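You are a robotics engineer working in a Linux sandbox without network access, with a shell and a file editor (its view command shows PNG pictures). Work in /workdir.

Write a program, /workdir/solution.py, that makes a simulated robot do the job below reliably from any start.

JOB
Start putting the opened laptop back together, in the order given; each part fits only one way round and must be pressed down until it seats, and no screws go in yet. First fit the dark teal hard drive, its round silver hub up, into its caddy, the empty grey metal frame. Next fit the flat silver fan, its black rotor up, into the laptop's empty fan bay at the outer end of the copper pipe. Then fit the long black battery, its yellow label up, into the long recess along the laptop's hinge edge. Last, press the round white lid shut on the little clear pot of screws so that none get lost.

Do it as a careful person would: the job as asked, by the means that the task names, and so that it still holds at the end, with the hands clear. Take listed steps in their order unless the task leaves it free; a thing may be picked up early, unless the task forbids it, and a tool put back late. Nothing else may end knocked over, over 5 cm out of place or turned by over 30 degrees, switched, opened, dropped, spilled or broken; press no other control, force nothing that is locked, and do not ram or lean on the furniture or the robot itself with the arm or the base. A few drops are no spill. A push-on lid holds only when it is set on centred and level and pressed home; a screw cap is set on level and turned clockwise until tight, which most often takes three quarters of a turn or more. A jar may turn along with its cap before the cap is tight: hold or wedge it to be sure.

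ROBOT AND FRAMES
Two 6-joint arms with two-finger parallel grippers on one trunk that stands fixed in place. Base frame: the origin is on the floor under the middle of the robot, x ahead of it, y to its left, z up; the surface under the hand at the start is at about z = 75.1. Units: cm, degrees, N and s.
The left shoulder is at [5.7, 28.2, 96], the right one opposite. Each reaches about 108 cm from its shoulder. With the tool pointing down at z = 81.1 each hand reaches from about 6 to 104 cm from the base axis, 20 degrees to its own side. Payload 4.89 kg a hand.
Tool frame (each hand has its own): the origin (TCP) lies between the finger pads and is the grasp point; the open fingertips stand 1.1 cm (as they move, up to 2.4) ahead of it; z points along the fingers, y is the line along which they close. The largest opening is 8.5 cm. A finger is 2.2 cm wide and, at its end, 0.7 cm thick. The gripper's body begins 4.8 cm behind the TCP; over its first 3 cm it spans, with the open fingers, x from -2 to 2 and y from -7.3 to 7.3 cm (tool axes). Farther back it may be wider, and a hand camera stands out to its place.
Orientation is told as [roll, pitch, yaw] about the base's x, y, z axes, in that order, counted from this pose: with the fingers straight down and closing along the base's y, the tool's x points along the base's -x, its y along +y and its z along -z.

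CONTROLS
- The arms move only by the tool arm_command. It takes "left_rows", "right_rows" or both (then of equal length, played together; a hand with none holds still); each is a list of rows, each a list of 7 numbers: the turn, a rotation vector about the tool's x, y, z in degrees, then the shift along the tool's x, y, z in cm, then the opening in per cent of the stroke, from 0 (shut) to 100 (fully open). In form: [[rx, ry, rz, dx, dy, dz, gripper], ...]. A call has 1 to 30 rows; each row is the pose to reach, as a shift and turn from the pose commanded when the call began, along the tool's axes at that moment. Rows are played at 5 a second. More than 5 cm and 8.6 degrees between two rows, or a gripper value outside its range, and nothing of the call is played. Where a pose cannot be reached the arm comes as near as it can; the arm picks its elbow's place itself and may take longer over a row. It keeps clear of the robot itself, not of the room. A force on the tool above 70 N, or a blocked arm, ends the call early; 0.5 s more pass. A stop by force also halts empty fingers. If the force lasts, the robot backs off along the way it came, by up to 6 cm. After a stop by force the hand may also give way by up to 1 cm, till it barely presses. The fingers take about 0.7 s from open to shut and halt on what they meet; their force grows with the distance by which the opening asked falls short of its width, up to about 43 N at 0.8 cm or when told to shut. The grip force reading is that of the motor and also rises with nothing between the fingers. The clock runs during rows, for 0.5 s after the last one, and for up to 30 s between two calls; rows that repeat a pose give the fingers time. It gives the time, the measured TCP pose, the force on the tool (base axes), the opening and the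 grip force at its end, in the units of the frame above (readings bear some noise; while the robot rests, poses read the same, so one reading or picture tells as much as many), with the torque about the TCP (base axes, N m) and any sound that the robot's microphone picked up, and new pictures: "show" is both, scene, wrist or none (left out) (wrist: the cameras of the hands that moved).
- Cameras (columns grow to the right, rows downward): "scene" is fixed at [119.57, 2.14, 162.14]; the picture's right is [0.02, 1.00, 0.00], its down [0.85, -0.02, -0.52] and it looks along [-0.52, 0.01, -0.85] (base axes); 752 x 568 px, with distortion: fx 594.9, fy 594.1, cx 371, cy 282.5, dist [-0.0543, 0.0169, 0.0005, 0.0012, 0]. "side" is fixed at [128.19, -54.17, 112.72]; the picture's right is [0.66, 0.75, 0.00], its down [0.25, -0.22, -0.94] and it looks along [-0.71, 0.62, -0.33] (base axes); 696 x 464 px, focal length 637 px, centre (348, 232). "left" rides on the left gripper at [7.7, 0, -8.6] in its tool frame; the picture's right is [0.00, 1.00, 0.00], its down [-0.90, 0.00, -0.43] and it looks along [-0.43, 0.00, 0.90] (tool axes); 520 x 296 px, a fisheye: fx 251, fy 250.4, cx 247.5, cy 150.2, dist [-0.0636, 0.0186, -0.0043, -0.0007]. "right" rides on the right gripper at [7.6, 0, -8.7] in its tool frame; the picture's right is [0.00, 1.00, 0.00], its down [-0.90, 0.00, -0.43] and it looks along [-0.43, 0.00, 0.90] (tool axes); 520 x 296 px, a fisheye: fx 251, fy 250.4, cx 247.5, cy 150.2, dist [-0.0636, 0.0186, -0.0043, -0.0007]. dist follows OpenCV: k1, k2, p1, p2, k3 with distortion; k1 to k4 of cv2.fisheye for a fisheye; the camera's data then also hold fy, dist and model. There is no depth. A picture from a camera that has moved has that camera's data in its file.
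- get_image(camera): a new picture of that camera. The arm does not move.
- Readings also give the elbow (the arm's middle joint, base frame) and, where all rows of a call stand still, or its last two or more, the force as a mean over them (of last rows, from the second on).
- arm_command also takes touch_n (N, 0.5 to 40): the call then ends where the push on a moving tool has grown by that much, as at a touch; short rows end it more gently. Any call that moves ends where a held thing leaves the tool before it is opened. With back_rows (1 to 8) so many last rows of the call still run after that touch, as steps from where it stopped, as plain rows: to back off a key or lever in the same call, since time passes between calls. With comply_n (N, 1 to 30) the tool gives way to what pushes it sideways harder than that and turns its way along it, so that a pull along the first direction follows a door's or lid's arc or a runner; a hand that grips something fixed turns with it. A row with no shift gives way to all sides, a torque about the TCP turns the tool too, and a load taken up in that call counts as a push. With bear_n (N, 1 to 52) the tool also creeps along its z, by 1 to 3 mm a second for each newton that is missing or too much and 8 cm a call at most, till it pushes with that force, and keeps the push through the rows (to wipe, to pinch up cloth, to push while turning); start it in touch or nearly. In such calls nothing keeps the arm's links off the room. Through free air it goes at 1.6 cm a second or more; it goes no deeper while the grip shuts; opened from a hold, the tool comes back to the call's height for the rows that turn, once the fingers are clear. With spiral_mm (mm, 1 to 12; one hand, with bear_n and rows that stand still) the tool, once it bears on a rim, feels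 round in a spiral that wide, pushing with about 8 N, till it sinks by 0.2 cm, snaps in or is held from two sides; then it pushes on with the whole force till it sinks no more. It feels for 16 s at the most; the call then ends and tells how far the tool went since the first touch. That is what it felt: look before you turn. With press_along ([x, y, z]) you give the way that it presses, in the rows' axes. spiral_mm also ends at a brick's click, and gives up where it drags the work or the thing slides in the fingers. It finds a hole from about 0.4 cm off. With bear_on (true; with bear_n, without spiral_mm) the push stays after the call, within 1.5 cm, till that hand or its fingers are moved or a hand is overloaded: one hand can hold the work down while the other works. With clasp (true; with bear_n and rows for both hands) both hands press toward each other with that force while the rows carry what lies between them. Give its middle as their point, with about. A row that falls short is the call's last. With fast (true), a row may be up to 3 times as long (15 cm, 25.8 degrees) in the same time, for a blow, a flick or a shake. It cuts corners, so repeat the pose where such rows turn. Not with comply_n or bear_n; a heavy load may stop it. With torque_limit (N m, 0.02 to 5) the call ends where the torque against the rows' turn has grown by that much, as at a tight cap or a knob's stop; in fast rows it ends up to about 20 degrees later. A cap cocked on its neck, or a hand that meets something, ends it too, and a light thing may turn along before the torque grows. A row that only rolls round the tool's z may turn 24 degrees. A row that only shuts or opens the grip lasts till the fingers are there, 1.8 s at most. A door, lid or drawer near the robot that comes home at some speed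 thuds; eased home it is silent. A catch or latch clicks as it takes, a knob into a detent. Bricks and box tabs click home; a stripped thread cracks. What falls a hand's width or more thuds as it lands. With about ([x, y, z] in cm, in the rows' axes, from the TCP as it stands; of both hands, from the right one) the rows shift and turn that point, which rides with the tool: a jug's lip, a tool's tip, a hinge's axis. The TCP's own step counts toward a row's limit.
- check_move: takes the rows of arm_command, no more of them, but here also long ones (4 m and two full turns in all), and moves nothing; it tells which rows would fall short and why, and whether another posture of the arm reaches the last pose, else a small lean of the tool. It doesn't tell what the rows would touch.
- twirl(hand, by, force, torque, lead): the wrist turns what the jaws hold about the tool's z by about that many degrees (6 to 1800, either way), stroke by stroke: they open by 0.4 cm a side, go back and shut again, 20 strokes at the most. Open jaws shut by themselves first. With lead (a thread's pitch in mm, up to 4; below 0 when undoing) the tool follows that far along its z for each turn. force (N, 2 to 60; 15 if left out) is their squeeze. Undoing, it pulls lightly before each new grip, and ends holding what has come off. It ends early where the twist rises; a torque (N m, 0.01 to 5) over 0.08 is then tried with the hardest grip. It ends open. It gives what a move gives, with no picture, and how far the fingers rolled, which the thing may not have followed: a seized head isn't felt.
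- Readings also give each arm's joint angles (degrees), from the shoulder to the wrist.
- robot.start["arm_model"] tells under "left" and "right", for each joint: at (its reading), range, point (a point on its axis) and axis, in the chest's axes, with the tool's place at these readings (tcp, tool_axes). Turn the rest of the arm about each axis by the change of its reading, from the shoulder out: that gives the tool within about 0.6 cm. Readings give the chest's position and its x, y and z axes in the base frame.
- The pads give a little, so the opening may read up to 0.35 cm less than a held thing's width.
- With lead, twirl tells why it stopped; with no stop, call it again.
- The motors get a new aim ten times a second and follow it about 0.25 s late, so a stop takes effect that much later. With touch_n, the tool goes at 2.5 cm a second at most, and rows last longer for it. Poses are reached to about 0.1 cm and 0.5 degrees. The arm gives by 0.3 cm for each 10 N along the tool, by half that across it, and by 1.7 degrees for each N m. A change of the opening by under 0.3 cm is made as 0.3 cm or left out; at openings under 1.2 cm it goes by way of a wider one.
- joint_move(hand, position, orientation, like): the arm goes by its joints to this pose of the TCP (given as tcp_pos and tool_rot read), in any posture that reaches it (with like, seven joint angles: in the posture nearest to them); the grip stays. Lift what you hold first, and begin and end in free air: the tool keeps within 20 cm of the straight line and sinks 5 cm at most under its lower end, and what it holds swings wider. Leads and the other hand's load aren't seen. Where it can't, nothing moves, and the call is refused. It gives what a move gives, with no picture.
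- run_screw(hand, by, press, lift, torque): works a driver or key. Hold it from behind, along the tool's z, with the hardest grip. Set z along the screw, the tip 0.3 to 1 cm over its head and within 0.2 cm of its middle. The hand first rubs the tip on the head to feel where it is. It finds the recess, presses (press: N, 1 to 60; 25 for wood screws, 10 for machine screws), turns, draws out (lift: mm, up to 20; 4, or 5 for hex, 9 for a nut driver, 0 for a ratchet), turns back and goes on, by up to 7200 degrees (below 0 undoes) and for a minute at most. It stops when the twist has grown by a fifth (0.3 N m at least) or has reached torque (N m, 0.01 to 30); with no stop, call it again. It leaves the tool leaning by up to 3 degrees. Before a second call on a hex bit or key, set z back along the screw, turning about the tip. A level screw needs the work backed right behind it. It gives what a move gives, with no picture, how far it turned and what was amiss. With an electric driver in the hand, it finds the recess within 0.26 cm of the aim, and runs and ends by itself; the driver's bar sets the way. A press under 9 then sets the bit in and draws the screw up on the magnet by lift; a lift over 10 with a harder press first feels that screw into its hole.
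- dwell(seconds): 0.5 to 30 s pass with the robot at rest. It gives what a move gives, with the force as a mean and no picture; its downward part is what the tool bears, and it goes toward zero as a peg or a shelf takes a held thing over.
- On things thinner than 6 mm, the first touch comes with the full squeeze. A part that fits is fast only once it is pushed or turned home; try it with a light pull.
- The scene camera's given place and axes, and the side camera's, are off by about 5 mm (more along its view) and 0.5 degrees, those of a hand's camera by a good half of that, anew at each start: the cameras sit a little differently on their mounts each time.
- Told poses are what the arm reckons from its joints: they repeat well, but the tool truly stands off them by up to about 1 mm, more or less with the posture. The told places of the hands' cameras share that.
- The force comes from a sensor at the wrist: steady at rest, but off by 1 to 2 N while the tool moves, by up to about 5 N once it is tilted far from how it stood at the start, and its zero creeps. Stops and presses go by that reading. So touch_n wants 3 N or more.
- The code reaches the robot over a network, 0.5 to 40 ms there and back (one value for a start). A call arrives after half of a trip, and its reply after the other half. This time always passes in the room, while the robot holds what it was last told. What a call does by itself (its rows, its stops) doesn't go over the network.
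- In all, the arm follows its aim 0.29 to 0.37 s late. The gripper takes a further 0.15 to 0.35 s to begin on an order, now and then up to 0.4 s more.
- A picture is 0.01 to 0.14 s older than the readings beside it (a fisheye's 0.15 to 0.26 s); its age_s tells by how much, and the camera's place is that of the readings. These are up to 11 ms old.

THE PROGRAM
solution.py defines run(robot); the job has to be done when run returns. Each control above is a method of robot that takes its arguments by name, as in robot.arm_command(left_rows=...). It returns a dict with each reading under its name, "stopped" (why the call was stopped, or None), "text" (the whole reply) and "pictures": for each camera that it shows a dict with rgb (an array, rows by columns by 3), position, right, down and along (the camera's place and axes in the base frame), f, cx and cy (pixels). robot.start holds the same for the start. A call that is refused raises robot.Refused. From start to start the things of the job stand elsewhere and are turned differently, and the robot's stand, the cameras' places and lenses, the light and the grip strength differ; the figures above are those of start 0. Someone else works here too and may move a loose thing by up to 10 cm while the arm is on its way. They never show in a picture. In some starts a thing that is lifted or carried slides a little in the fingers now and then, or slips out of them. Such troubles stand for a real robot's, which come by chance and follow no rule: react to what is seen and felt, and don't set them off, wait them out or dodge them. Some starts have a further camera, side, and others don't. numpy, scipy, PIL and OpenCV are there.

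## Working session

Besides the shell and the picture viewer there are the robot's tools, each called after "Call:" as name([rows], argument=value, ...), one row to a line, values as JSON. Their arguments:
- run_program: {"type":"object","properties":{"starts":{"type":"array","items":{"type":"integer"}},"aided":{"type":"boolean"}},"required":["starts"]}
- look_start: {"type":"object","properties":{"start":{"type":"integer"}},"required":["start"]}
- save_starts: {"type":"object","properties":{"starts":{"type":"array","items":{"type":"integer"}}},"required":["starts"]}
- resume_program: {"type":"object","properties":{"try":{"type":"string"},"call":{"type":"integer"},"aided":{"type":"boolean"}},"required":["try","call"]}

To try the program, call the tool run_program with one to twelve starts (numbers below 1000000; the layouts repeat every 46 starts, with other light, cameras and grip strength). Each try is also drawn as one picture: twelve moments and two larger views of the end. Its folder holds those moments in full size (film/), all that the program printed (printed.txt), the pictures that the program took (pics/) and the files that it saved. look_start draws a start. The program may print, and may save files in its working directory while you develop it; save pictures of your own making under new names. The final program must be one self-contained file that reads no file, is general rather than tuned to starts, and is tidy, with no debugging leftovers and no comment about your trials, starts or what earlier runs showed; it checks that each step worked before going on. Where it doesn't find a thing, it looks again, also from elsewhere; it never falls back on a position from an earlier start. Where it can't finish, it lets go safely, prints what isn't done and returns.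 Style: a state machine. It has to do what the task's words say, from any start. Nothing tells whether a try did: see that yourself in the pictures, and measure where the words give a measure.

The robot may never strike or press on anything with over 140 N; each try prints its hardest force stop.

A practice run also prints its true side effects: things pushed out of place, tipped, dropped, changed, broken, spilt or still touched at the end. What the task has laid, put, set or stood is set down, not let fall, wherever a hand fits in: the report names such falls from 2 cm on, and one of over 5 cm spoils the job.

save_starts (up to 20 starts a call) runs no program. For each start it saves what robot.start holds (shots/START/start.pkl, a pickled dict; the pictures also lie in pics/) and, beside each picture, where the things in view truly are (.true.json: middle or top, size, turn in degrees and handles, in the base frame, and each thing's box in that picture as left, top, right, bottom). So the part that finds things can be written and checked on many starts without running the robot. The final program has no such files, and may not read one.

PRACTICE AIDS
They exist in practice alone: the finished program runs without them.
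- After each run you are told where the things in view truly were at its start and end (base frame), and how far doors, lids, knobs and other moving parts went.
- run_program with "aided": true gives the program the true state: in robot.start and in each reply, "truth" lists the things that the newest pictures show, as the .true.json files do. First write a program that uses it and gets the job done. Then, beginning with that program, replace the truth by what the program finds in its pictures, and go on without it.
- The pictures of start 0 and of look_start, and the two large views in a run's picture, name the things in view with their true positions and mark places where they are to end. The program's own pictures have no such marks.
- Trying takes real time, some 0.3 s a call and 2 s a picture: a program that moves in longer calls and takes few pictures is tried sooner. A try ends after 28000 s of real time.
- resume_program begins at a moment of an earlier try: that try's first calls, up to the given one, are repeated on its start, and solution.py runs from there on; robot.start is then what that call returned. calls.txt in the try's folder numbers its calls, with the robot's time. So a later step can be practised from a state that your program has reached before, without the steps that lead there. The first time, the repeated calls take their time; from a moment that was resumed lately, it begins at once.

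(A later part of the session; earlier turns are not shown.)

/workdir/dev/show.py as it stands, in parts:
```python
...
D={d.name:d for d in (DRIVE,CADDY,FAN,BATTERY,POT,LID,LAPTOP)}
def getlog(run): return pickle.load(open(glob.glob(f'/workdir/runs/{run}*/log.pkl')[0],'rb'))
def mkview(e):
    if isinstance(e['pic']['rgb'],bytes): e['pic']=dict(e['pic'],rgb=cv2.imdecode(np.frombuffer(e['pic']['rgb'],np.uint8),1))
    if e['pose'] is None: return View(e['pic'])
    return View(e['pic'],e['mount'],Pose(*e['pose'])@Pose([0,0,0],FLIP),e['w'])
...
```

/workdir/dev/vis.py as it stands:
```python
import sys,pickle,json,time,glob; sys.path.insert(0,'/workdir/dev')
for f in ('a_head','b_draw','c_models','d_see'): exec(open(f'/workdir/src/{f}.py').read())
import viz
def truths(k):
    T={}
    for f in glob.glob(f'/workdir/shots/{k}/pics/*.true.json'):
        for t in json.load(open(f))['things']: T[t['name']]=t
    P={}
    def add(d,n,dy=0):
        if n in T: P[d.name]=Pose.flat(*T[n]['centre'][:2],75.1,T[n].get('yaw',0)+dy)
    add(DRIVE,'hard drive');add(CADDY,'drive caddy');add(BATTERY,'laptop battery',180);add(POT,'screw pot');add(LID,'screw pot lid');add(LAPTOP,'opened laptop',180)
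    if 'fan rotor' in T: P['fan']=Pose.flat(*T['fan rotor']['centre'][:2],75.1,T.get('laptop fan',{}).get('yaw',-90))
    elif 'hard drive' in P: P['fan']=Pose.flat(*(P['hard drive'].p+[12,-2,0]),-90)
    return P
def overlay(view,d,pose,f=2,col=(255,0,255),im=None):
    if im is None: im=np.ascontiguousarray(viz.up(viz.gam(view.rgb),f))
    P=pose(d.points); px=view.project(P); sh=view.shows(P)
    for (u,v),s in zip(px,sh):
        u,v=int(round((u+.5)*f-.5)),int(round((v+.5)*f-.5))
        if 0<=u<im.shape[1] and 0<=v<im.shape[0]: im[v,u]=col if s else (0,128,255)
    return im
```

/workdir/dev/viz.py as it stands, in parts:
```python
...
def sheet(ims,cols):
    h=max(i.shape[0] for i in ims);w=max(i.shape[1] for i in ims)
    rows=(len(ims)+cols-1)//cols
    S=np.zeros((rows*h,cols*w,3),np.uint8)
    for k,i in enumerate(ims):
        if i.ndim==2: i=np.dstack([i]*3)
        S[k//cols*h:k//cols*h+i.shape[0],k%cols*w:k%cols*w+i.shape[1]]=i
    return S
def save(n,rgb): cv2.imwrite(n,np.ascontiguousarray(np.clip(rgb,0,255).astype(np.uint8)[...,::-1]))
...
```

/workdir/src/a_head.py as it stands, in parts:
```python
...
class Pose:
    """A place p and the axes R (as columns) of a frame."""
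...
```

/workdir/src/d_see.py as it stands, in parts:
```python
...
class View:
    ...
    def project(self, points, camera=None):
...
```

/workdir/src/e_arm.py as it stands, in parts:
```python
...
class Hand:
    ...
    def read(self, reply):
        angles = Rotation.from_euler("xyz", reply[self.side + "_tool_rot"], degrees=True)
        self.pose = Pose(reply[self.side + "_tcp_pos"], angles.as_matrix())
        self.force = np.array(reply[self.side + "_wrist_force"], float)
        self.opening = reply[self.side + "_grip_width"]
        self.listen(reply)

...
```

```bash
cd /workdir && sed -i 's/the commanded p$//' runs/015_start32/printed.txt; grep -v "changed by as much" runs/015_start32/printed.txt | cut -c1-170 | head -230
```

```text
t0 c0 SURVEY hard drive [left] 
     v1 laptop (44.66 13.33 75.10 | 91.14 t0.0) fit 0.94 shown 1.38 moved 0.52 [-0.05  0.02 -0.45 -0.18  0.03 -0.14]
t35 c15 FIND hard drive [left] 
     v4 REC hard drive (74.06 17.96 75.10 | 0.03 t0.0) fit 1.00 shown 1.00 [1.0, 1.0, 1.0, 1.0, 0.16, 0.99, 1.0, 0.15]
     v5 REC caddy (84.91 -0.11 75.10 | 73.16 t0.0) fit 0.87 shown 1.00 [0.87, 0.87, 0.11]
t45 c22 JUDGE hard drive [left] miss (14.70 15.61 -0.06 | -73.12 t0.0) snapped False
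t45 c22 PLAN hard drive [left] 
t45 c22 PICK hard drive [left] left 0 0 spare 19.3 1.7 aside None
     v6 hard drive (74.07 17.93 75.10 | -0.02 t0.0) fit 1.00 shown 1.00 moved 0.04 
     feel True off goal (0.05 0.03 0.38 | -0.08 t0.0) F [0.5 0.3 0.7]
     v7 hard drive (74.08 17.96 75.10 | -0.03 t0.0) fit 0.98 shown 0.97 moved 0.03 
     v8 hard drive (74.07 17.96 75.10 | -0.02 t0.3) fit 0.94 shown 0.86 moved 0.01 
t63 c35 CARRY hard drive [left] held (-0.04 0.01 -1.84 | 0.08 t0.4) w 6.97
     v9 hard drive (74.02 17.87 77.27 | -0.03 t0.5) fit 0.90 shown 0.86 moved 0.04 
      >> t65 STOP stopped in row 6 (left hand): the held thing left the tool; the commanded pose is now the measured o
t67 c38 LET_GO hard drive [left] held (-0.07 0.02 -1.84 | 0.07 t0.4) w 6.05 miss (9.34 6.91 2.13 | -32.28 t0.2)
t70 c40 FIND hard drive [left] 
     v10 REC hard drive (77.34 14.15 75.10 | 20.52 t0.0) fit 1.00 shown 0.93 [0.1, 1.0, 1.0, 0.1, 0.11, 0.21, 0.13]
     v11 REC hard drive (77.34 14.17 75.10 | 20.40 t0.0) fit 1.00 shown 1.00 [1.0, 1.0, 1.0, 1.0, 0.11, 0.11, 1.0, 1.0, 0.11]
     v12 REC caddy (84.90 -0.13 75.10 | 73.16 t0.0) fit 0.83 shown 1.00 [0.83, 0.83, 0.18]
t84 c51 JUDGE hard drive [left] miss (12.04 11.36 -0.06 | -52.76 t0.0) snapped False
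t84 c51 PLAN hard drive [left] 
t84 c51 PICK hard drive [left] left 0 0 spare 14.8 1.8 aside None
     v13 hard drive (77.37 14.16 75.10 | 20.37 t0.0) fit 0.99 shown 1.00 moved 0.03 
     feel True off goal (0.07 -0.03 0.38 | 0.33 t0.2) F [-0.5  0.8  1.9]
     v14 hard drive (77.34 14.17 75.10 | 20.48 t0.0) fit 0.94 shown 1.00 moved 0.03 
     v15 hard drive (77.34 14.12 75.10 | 20.29 t0.2) fit 0.94 shown 0.86 moved 0.05 
t101 c63 CARRY hard drive [left] held (-0.04 -0.01 -1.98 | 0.09 t0.2) w 6.97
     v16 hard drive (77.30 14.12 77.31 | 20.24 t0.4) fit 0.91 shown 0.86 moved 0.01 
     v17 hard drive (86.07 4.10 77.27 | 73.23 t0.6) fit 0.92 shown 0.86 moved 0.02 
     v17 caddy (84.88 -0.07 75.10 | 73.15 t0.0) fit 0.56 shown 0.37 moved 0.06 
t104 c67 LOWER hard drive [left] held (-0.06 -0.01 -1.98 | 0.12 t0.4) w 6.97
     v18 hard drive (84.63 -0.52 77.29 | 73.27 t0.6) fit 0.93 shown 0.86 moved 0.03 
     v18 caddy (84.91 -0.06 75.10 | 73.16 t0.0) fit 0.64 shown 0.07 moved 0.04 
     feel True off goal (-0.01 0.05 0.25 | 0.21 t0.3) F [-0.1  0.5  0.6]
t114 c75 LET_GO hard drive [left] held (-0.04 -0.00 -1.98 | 0.17 t0.5) w 6.97 miss (0.07 0.05 0.38 | 0.21 t0.3)
t117 c77 FIND hard drive [left] 
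     v19 REC hard drive (84.74 -0.56 75.10 | 73.21 t0.0) fit 1.00 shown 1.00 [1.0, 1.0, 1.0, 1.0, 0.06, 0.12, 1.0, 1.0, 0.06]
     v19 caddy (84.88 0.01 75.10 | 73.14 t0.0) fit 0.90 shown 0.71 moved 0.08 
t123 c81 JUDGE hard drive [left] miss (-0.04 -0.05 -0.06 | 0.08 t0.0) snapped False
t123 c81 PRESS hard drive [left] 
     v20 hard drive (84.78 -0.58 75.10 | 73.23 t0.0) fit 0.99 shown 0.64 moved 0.05 
     feel True off goal (0.02 -0.01 0.75 | -0.01 t0.1) F [-0.3  0.6  1.4]
     push [4, 1] sank -0.01 True
t135 c88 FIND hard drive [left] 
     v21 REC hard drive (84.75 -0.55 75.10 | 73.31 t0.0) fit 1.00 shown 1.00 [1.0, 1.0, 1.0, 1.0, 0.15, 0.29, 0.99, 1.0, 0.06]
     v21 caddy (84.87 -0.01 75.10 | 73.21 t0.0) fit 0.94 shown 0.71 moved 0.02 
t139 c92 JUDGE hard drive [left] miss (-0.01 -0.06 -0.06 | 0.09 t0.0) snapped True
Done: fit the hard drive into its caddy
t139 c92 FIND fan [left] 
     v22 REC fan (86.06 15.94 75.10 | -90.15 t0.0) fit 1.00 shown 1.00 [1.0, 1.0, 1.0, 1.0, 0.05, 0.04, 1.0, 1.0, 0.18]
     v23 laptop (44.64 13.34 75.10 | 90.97 t0.0) fit 0.94 shown 1.44 moved 0.02 [-0.02  0.01 -0.44 -0.24 -0.1  -0.03]
t158 c105 JUDGE fan [left] miss (9.34 47.23 -1.05 | -1.12 t0.0) snapped False
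t158 c105 PLAN fan [left] 
t158 c105 PICK fan [left] left 0 0 spare 6.9 6.0 aside None
     v26 fan (86.04 15.90 75.10 | -90.39 t0.0) fit 0.99 shown 1.00 moved 0.05 
     feel True off goal (0.01 0.03 0.52 | -0.31 t0.0) F [-0.7  0.8  4. ]
     v27 fan (86.07 15.92 75.10 | -90.38 t0.0) fit 0.99 shown 1.00 moved 0.04 
     v28 fan (86.09 15.91 75.09 | -90.55 t0.2) fit 0.93 shown 0.91 moved 0.02 
t181 c118 CARRY fan [left] held (0.80 -0.55 -2.05 | -0.35 t0.2) w 7.25
     v29 fan (86.02 15.93 77.80 | -90.69 t0.3) fit 0.93 shown 0.91 moved 0.01 
     v30 fan (38.78 19.47 78.01 | -89.12 t0.4) fit 0.81 shown 0.91 moved 0.00 
     v30 laptop (44.64 13.28 75.10 | 91.04 t0.0) fit 0.95 shown 0.45 moved 0.06 
t187 c123 LOWER fan [left] held (0.80 -0.57 -2.07 | -0.41 t0.8) w 7.25
     v31 fan (38.67 24.42 78.00 | -89.12 t0.4) fit 0.87 shown 0.91 moved 0.00 
     v31 laptop (44.63 13.29 75.10 | 91.04 t0.0) fit 0.90 shown 0.32 moved 0.01 
     feel True off goal (0.05 0.14 0.84 | 0.44 t0.5) F [1.2 1.  9.5]
t199 c133 LET_GO fan [left] held (0.80 -0.57 -2.08 | -0.42 t0.8) w 6.28 miss (0.04 0.25 0.46 | 0.44 t0.5)
t203 c135 FIND fan [left] 
     v32 REC fan (38.65 24.45 76.17 | -88.55 t0.4) fit 0.98 shown 1.00 [0.98, 0.98, 0.35, 0.38, 0.98, 0.35]
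     v32 laptop (44.65 13.32 75.10 | 91.09 t0.0) fit 0.92 shown 0.53 moved 0.04 
t209 c139 JUDGE fan [left] miss (-0.00 -0.01 0.02 | 0.36 t0.4) snapped True
Done: fit the fan into its bay
t209 c139 FIND battery [left] 
     v33 REC battery (63.75 11.38 75.10 | 89.87 t0.0) fit 1.00 shown 1.00 [1.0, 1.0, 1.0, 1.0, 0.28, 0.25, 1.0, 1.0, 0.33]
     v34 laptop (44.62 13.33 75.10 | 91.03 t0.0) fit 0.90 shown 1.38 moved 0.03 [-0.03  0.01 -0.43 -0.23 -0.1  -0.02]
t230 c152 JUDGE battery [left] miss (-1.66 -29.74 -1.12 | -1.15 t0.0) snapped False
t230 c152 PLAN battery [left] 
t230 c152 PICK battery [left] left 180 0 spare 24.2 9.8 aside None
     v37 battery (63.72 11.37 75.10 | 89.83 t0.0) fit 0.97 shown 0.89 moved 0.04 
     feel True off goal (-0.02 -0.03 0.40 | -0.03 t0.1) F [0.5 0.4 0.5]
     v38 battery (63.71 11.38 75.10 | 89.84 t0.0) fit 1.00 shown 0.77 moved 0.01 
     v39 battery (63.70 11.33 75.10 | 89.71 t1.2) fit 1.00 shown 0.64 moved 0.04 
t249 c163 CARRY battery [left] held (0.04 0.02 -2.56 | 179.91 t0.1) w 3.29
     v40 battery (63.73 11.35 77.95 | 89.65 t1.3) fit 1.00 shown 0.64 moved 0.02 
     v41 battery (34.11 7.59 78.06 | 90.68 t1.6) fit 1.00 shown 0.64 moved 0.04 
     v41 laptop (44.68 13.25 75.10 | 91.01 t0.0) fit 0.93 shown 0.26 moved 0.10 
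t254 c167 LOWER battery [left] held (0.06 -0.01 -2.57 | 179.88 t1.4) w 3.29
     v42 battery (34.03 12.51 78.04 | 90.70 t0.4) fit 1.00 shown 0.64 moved 0.05 
     v42 laptop (44.67 13.27 75.10 | 91.02 t0.0) fit 0.85 shown 0.14 moved 0.02 
     feel True off goal (-0.01 -0.01 0.69 | -0.42 t0.3) F [ 0.2  0.8 -1.3]
      >> t269 heard: snap
     push [2, 6, 10, 13, 21, 0] sank 0.32 True
t272 c182 LET_GO battery [left] held (0.02 0.02 -2.57 | 179.81 t1.5) w 3.29 miss (0.03 0.01 -0.00 | -0.10 t0.7)
t275 c184 FIND battery [left] 
     v43 REC battery (34.02 12.49 76.22 | 90.98 t1.0) fit 1.00 shown 1.00 [1.0, 1.0, 0.09, 0.14, 1.0, 0.03]
     v43 laptop (44.67 13.31 75.10 | 91.02 t0.0) fit 0.90 shown 0.38 moved 0.04 
t280 c188 JUDGE battery [left] miss (-0.00 0.01 -0.00 | -0.04 t1.0) snapped True
Done: fit the battery into its recess
t280 c188 FIND lid [left] 
     v44 REC lid (51.97 -18.02 75.23 | 0.00 t3.7) fit 0.71 shown 0.68 [0.79, 0.68, 0.79, 0.68, 0.14, 0.14, 0.71, 0.01]
     v45 REC pot (55.34 -9.01 75.10 | 0.00 t0.0) fit 1.00 shown 1.00 [1.0, 1.0, 0.38]
t289 c194 JUDGE lid [left] miss (-3.37 -9.01 -1.47 | 0.00 t3.7) snapped False
t289 c194 PLAN lid [left] 
t289 c194 PICK lid [left] left 240 0 spare 13.9 20.2 aside None
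     v46 lid (51.96 -18.00 75.23 | 0.00 t3.7) fit 0.67 shown 0.69 moved 0.02 
     feel True off goal (0.01 0.01 0.45 | -0.07 t0.2) F [-0.2  0.7  0.9]
     v47 lid (51.96 -17.97 75.23 | 0.00 t3.7) fit 0.65 shown 0.69 moved 0.03 
t304 c204 LET_GO lid [left] held None w 2.76
t308 c206 FIND lid [left] 
     v48 REC lid (51.33 -17.68 75.10 | 0.01 t0.0) fit 0.79 shown 0.62 [0.91, 0.79, 0.88, 0.79, 0.09, 0.1, 0.84, 0.79, 0.0]
     v49 REC pot (55.39 -9.03 75.10 | 0.00 t0.0) fit 1.00 shown 1.00 [1.0, 1.0, 0.36]
t317 c213 JUDGE lid [left] miss (-4.06 -8.65 -1.60 | 0.00 t0.0) snapped False
t317 c213 PLAN lid [left] 
t317 c213 PICK lid [left] left 60 0 spare 16.4 19.0 aside None
     v50 lid (51.36 -17.68 75.10 | 0.01 t0.0) fit 0.86 shown 0.69 moved 0.04 
     feel True off goal (0.02 -0.03 0.39 | -0.11 t0.1) F [0.1 0.7 1.6]
     v51 lid (51.34 -17.68 75.10 | 0.01 t0.0) fit 0.90 shown 0.69 moved 0.02 
     v52 lid (51.41 -17.73 75.10 | 0.01 t0.0) fit 0.82 shown 0.58 moved 0.09 
t335 c225 CARRY lid [left] held (-0.05 -0.07 -2.52 | -59.89 t0.1) w 3.68
     v53 lid (51.31 -17.81 77.91 | 0.01 t0.5) fit 0.59 shown 0.59 moved 0.01 
     v54 lid (57.79 -4.76 78.01 | 0.01 t0.4) fit 0.69 shown 0.62 moved 0.03 
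     v54 pot (55.37 -9.01 75.10 | 0.00 t0.0) fit 1.00 shown 1.00 moved 0.03 
t338 c229 LOWER lid [left] held (-0.05 -0.04 -2.52 | -59.89 t0.8) w 3.68
     v55 lid (55.26 -9.05 77.94 | -0.09 t0.1) fit 0.38 shown 0.62 moved 0.06 
     v55 lid (55.13 -9.32 78.15 | -0.09 t5.9) fit 0.42 shown 0.55 moved 0.31 
     v55 pot (55.37 -9.01 75.10 | 0.00 t0.0) fit 0.00 shown 0.00 moved 0.00 
     feel True off goal (-0.12 -0.02 0.91 | -0.00 t0.3) F [0.4 0.1 1.3]
t347 c236 LOWER lid [left] held (-0.35 -0.02 -2.30 | -59.87 t5.1) w 3.68
     v56 lid (55.32 -9.05 77.90 | -0.09 t0.2) fit 0.44 shown 0.56 moved 0.03 
     v56 pot (55.37 -9.01 75.10 | 0.00 t0.0) fit 0.00 shown 0.00 moved 0.00 
     feel True off goal (-0.15 -0.02 0.96 | 0.00 t0.0) F [0.7 0.6 0.7]
t356 c244 LOWER lid [left] held (-0.35 0.01 -2.30 | -59.87 t5.2) w 3.68
     v57 lid (55.34 -8.94 77.89 | -0.09 t0.0) fit 0.44 shown 0.56 moved 0.01 
     v57 pot (55.40 -8.97 75.10 | 0.00 t0.0) fit 1.00 shown 0.16 moved 0.05 
     feel True off goal (-0.05 0.06 0.95 | 0.00 t0.0) F [0.2 0.2 1.7]
t365 c252 LOWER lid [left] held (-0.36 0.01 -2.30 | -59.87 t5.2) w 3.68
     v58 lid (55.39 -9.01 77.85 | -0.09 t0.0) fit 0.44 shown 0.56 moved 0.01 
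     v58 pot (55.41 -8.98 75.10 | 0.00 t0.0) fit 1.00 shown 0.10 moved 0.02 
     feel True off goal (-0.14 0.02 0.95 | -0.10 t0.1) F [0.  0.6 1.8]
t375 c260 LOWER lid [left] held (-0.35 0.02 -2.30 | -59.87 t5.2) w 3.68
     v59 lid (55.44 -9.06 77.85 | 0.41 t0.0) fit 0.42 shown 0.55 moved 0.04 
     v59 pot (55.41 -8.98 75.10 | 0.00 t0.0) fit 0.00 shown 0.00 moved 0.00 
     feel True off goal (-0.08 -0.15 1.05 | 0.10 t0.0) F [0.1 0.4 1.4]
t383 c267 LOWER lid [left] held (-0.39 0.00 -2.31 | -59.87 t5.2) w 3.68
     v60 lid (55.44 -8.93 77.82 | -0.09 t0.0) fit 0.44 shown 0.56 moved 0.08 
     v60 pot (55.50 -9.04 75.10 | 0.00 t0.0) fit 1.00 shown 0.23 moved 0.10 
     feel True off goal (-0.14 -0.06 0.98 | 0.00 t0.0) F [0.4 0.5 1.8]
t392 c275 LOWER lid [left] held (-0.34 -0.06 -2.30 | -59.87 t5.2) w 3.68
     v61 lid (55.44 -8.96 77.83 | -0.09 t0.0) fit 0.42 shown 0.57 moved 0.11 
     v61 pot (55.45 -9.02 75.10 | 0.00 t0.0) fit 1.00 shown 0.21 moved 0.05 
     feel True off goal (-0.09 0.04 1.09 | 0.00 t0.0) F [0.7 0.4 1.3]
t399 c281 LET_GO lid [left] held (-0.33 0.05 -2.30 | -59.87 t5.2) w 3.68 miss (-0.03 -0.18 0.79 | 0.00 t0.0)
t403 c283 FIND lid [left] 
     v62 REC lid (55.36 -9.45 76.53 | 0.00 t7.4) fit 1.00 shown 0.58 [0.92, 1.0, 0.24, 0.24, 0.97, 0.25]
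t407 c286 JUDGE lid [left] miss (-0.08 -0.42 -0.17 | 0.00 t7.4) snapped False
t407 c286 PLAN lid [left] 
t407 c286 PICK lid [left] left 300 0 spare 23.4 20.1 aside None
     v63 lid (55.41 -9.61 76.55 | 0.00 t7.4) fit 0.54 shown 0.69 moved 0.17 
     feel False off goal (0.01 -0.02 -0.02 | 0.07 t0.1) F [-0.1  0.2  0.7]
     v64 lid (55.45 -9.63 76.55 | 0.00 t7.4) fit 0.61 shown 0.69 moved 0.05 
     v65 lid (55.43 -9.63 76.55 | -0.00 t7.4) fit 0.49 shown 0.62 moved 0.03 
t422 c297 CARRY lid [left] held (0.04 0.03 -2.51 | 59.95 t0.4) w 3.68
     v66 lid (55.35 -9.58 77.83 | -0.00 t7.4) fit 0.39 shown 0.62 moved 0.09 
     v66 lid (55.14 -9.28 78.12 | -0.21 t8.9) fit 0.60 shown 0.55 moved 0.45 
     v67 lid (57.90 -13.36 77.88 | -0.50 t0.3) fit 0.64 shown 0.55 moved 0.02 
     v67 pot (55.24 -9.35 75.10 | 0.00 t0.0) fit 1.00 shown 1.00 moved 0.39 
t424 c300 LOWER lid [left] held (-0.36 -0.04 -2.18 | 59.95 t3.5) w 3.68
     v68 lid (55.27 -9.41 77.87 | -0.50 t0.0) fit 0.60 shown 0.55 moved 0.03 
     v68 pot (55.24 -9.34 75.10 | 0.00 t0.0) fit 1.00 shown 0.29 moved 0.02 
     feel True off goal (0.02 0.06 0.61 | -0.00 t0.0) F [0.4 0.7 1.5]
     push [4, 9, 11, 14, 18, 20, 25, 5] sank 0.18 False
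t443 c315 LOWER lid [left] held (-0.34 -0.01 -2.18 | 59.95 t3.5) w 3.68
     v69 lid (55.05 -9.31 77.85 | -0.50 t0.0) fit 0.35 shown 0.55 moved 0.11 
     v69 lid (55.06 -9.15 78.17 | -0.50 t4.7) fit 0.46 shown 0.55 moved 0.21 
     v69 pot (55.24 -9.34 75.10 | 0.00 t0.0) fit 0.00 shown 0.00 moved 0.00 
     feel True off goal (-0.10 0.04 1.08 | 0.06 t0.2) F [0.7 0.8 1.4]
t452 c322 LOWER lid [left] held (-0.56 0.00 -1.87 | 60.01 t8.0) w 3.68
     v70 lid (55.27 -9.33 77.86 | -0.47 t0.2) fit 0.43 shown 0.54 moved 0.07 
     v70 pot (55.24 -9.34 75.10 | 0.00 t0.0) fit 0.00 shown 0.00 moved 0.00 
     feel True off goal (-0.14 -0.00 1.02 | 0.00 t0.0) F [0.2 0.3 1.9]
t457 c327 LOWER lid [left] held (-0.55 -0.07 -1.86 | 60.00 t8.0) w 3.68
     v71 lid (55.32 -9.46 77.91 | -0.47 t0.0) fit 0.35 shown 0.53 moved 0.08 
     v71 lid (55.46 -9.45 77.70 | -0.47 t2.6) fit 0.52 shown 0.55 moved 0.17 
     v71 pot (55.27 -9.46 75.10 | 0.00 t0.0) fit 1.00 shown 0.23 moved 0.12 
     feel True off goal (-0.04 0.02 0.82 | -0.16 t0.3) F [1.  0.1 1.4]
t466 c334 LOWER lid [left] held (-0.39 0.00 -2.06 | 60.07 t5.7) w 3.68
     v72 lid (55.26 -9.45 77.85 | -0.03 t0.5) fit 0.61 shown 0.53 moved 0.06 
     v72 pot (55.28 -9.48 75.10 | 0.00 t0.0) fit 1.00 shown 0.10 moved 0.02 
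     feel True off goal (-0.01 0.08 0.67 | -0.50 t0.1) F [0.2 0.4 2.4]
     push [5, 9, 13, 14, 18, 21, 25, 3] sank 0.11 False
t487 c351 LOWER lid [left] held (-0.39 -0.06 -2.06 | 60.09 t6.1) w 3.68
     v73 lid (55.24 -9.55 77.84 | -1.03 t0.0) fit 0.41 shown 0.56 moved 0.09 
     v73 pot (55.28 -9.48 75.10 | 0.00 t0.0) fit 0.00 shown 0.00 moved 0.00 
t488 c353 CARRY lid [left] held (-0.32 -0.01 -2.05 | 60.09 t6.1) w 3.68
     v74 lid (55.24 -9.55 77.84 | -1.03 t0.0) fit 0.41 shown 0.56 moved 0.00 
     v75 lid (57.63 -13.92 77.87 | -1.03 t0.0) fit 0.40 shown 0.57 moved 0.07 
     v75 lid (57.63 -13.91 77.85 | -1.03 t3.2) fit 0.61 shown 0.56 moved 0.06 
     v75 pot (55.32 -9.70 75.10 | 0.00 t0.0) fit 0.98 shown 1.00 moved 0.23 
t490 c356 LOWER lid [left] held (-0.27 -0.05 -2.07 | 60.13 t9.2) w 3.68
     v76 lid (55.29 -9.68 77.81 | -1.01 t0.3) fit 0.64 shown 0.54 moved 0.03 
     v76 pot (55.32 -9.70 75.10 | 0.00 t0.0) fit 0.00 shown 0.00 moved 0.00 
     feel True off goal (-0.14 0.09 0.93 | 0.08 t0.4) F [ 0.6 -0.5  1.4]
t499 c363 LOWER lid [left] held (-0.30 -0.03 -2.08 | 60.11 t9.0) w 3.68
     v77 lid (55.31 -9.65 77.91 | -1.01 t0.1) fit 0.58 shown 0.54 moved 0.03 
     v77 pot (55.32 -9.70 75.10 | 0.00 t0.0) fit 0.00 shown 0.00 moved 0.00 
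     feel True off goal (-0.08 0.05 0.73 | -0.01 t0.1) F [0.  0.3 2.2]
     push [5, 9, 13, 16, 19, 23, 4] sank 0.11 False
t517 c378 LET_GO lid [left] held (-0.32 -0.04 -2.08 | 60.11 t8.9) w 3.68 miss (0.04 -0.24 0.32 | 0.00 t0.0)
t520 c380 FIND lid [left] 
     v78 REC lid (55.52 -10.06 76.53 | 0.00 t8.3) fit 0.98 shown 0.59 [0.91, 0.98, 0.23, 0.92, 0.24]
t525 c384 JUDGE lid [left] miss (0.20 -0.36 -0.17 | 0.00 t8.3) snapped False
t525 c384 PLAN lid [left] 
t525 c384 PICK lid [left] left 300 0 spare 23.3 19.7 aside None
     v79 lid (55.51 -10.18 76.53 | 0.00 t8.3) fit 0.51 shown 0.69 moved 0.11 
     feel False off goal (0.06 -0.00 -0.04 | -0.31 t0.4) F [ 0.6 -0.2 -0.1]
     v80 lid (55.60 -10.24 76.55 | 0.00 t8.3) fit 0.47 shown 0.69 moved 0.11 
     v81 lid (55.48 -10.18 76.53 | 0.00 t8.3) fit 0.42 shown 0.60 moved 0.14 
t542 c397 CARRY lid [left] held (-0.01 -0.05 -2.48 | 59.82 t0.4) w 3.68
     v82 lid (55.48 -10.16 77.89 | 0.00 t8.3) fit 0.40 shown 0.59 moved 0.04 
     v82 lid (55.33 -9.90 78.12 | -0.20 t9.5) fit 0.62 shown 0.56 moved 0.34 
     v83 lid (57.81 -13.97 77.84 | -0.12 t0.2) fit 0.65 shown 0.58 moved 0.06 
     v83 pot (55.42 -9.97 75.10 | 0.00 t0.0) fit 1.00 shown 1.00 moved 0.29 
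t544 c400 LOWER lid [left] held (-0.28 0.02 -2.21 | 59.81 t2.5) w 3.68
     v84 lid (55.37 -9.97 77.86 | -0.12 t0.0) fit 0.60 shown 0.58 moved 0.03 
     v84 pot (55.39 -9.98 75.10 | 0.00 t0.0) fit 1.00 shown 0.23 moved 0.03 
     feel True off goal (0.04 0.04 0.58 | 0.00 t0.1) F [0.1 0.  1.3]
     push [4, 8, 11, 14, 16, 19, 23, 3] sank 0.19 False
t562 c415 LOWER lid [left] held (-0.30 -0.01 -2.21 | 59.81 t2.5) w 3.68
     v85 lid (55.42 -10.13 77.85 | -0.12 t0.0) fit 0.39 shown 0.62 moved 0.12 
```

View /workdir/runs/015_start32/film.png

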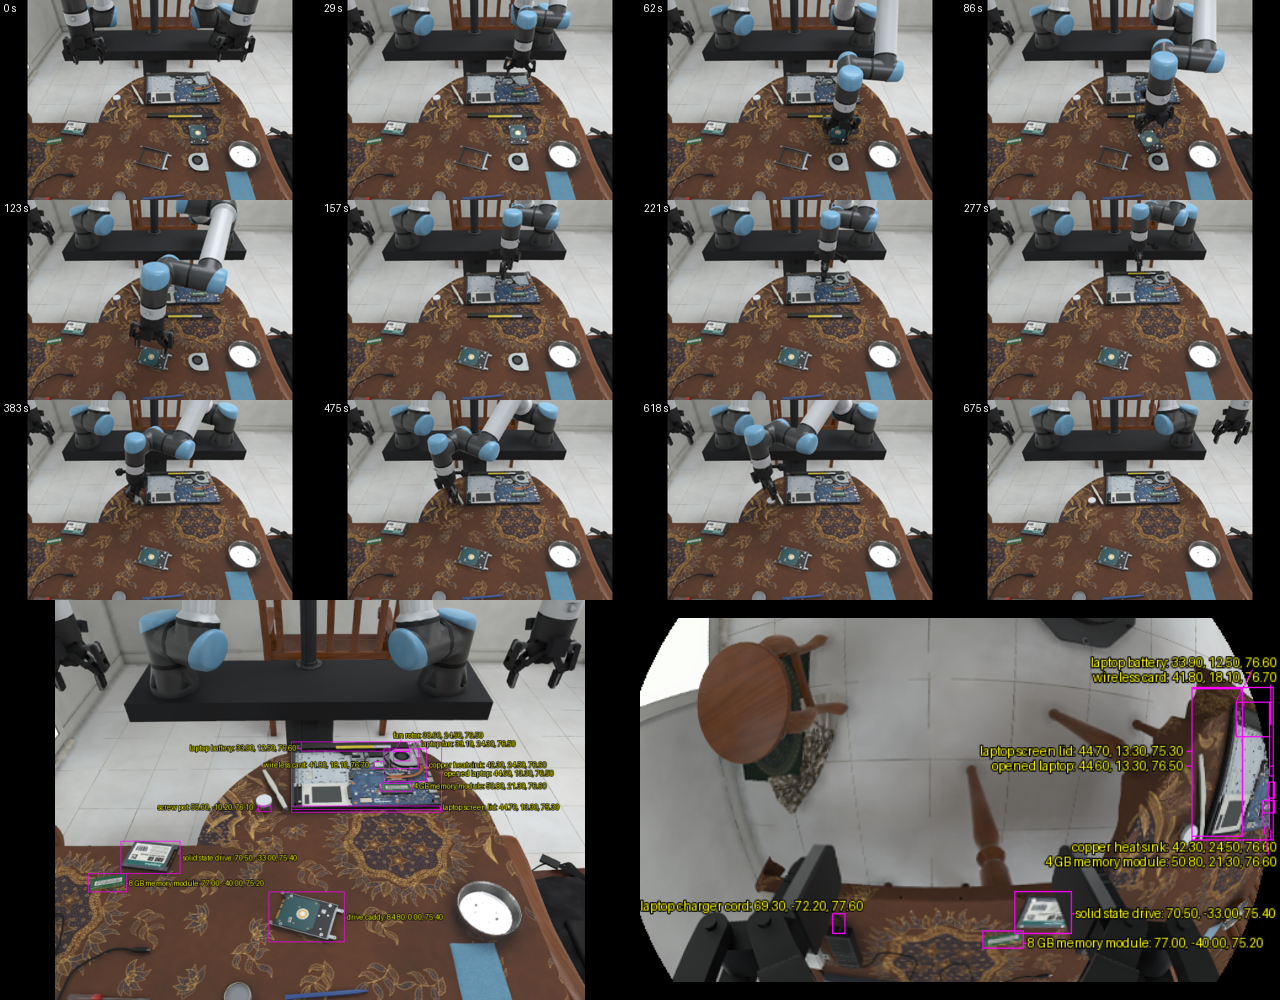

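```bash
cd /workdir && cat > dev/crop.py <<'E'
import sys
ARGS=sys.argv[1:]; sys.argv=['x','x']; __name__='x'
exec(open('/workdir/dev/show.py').read())
L=getlog(ARGS[0]); name=ARGS[2]; half=int(ARGS[3]); f=float(ARGS[4]); ims=[]
for i in eval('['+ARGS[1]+']'):
    e=L[i]; v=mkview(e); F=[x for x in e['fits'] if x[0]==name]
    x=F[-1] if F else (name,*e['miss'][1:],0); pose=Pose(x[1],x[2])
    im=np.ascontiguousarray(viz.up(viz.gam(v.rgb,.9),f))
    if len(ARGS)<6: overlay(v,D[name],pose,f,(255,0,255),im)
    c=v.project(pose([0,0,D[name].top/2])); h=int(half*f)
    im=cv2.getRectSubPix(im,(2*h,2*h),(float(round(c[0]*f)),float(round(c[1]*f))))
    ims.append(viz.lab(im,'%d %.2f'%(i,x[3])))
viz.save('/workdir/tmp/a.png',viz.sheet(ims,max(1,int(1600/ims[0].shape[1]))))
E
python dev/crop.py 015 44,48,50,51,53,55,62,101 lid 50 4 raw
```

```text
(no output)
```

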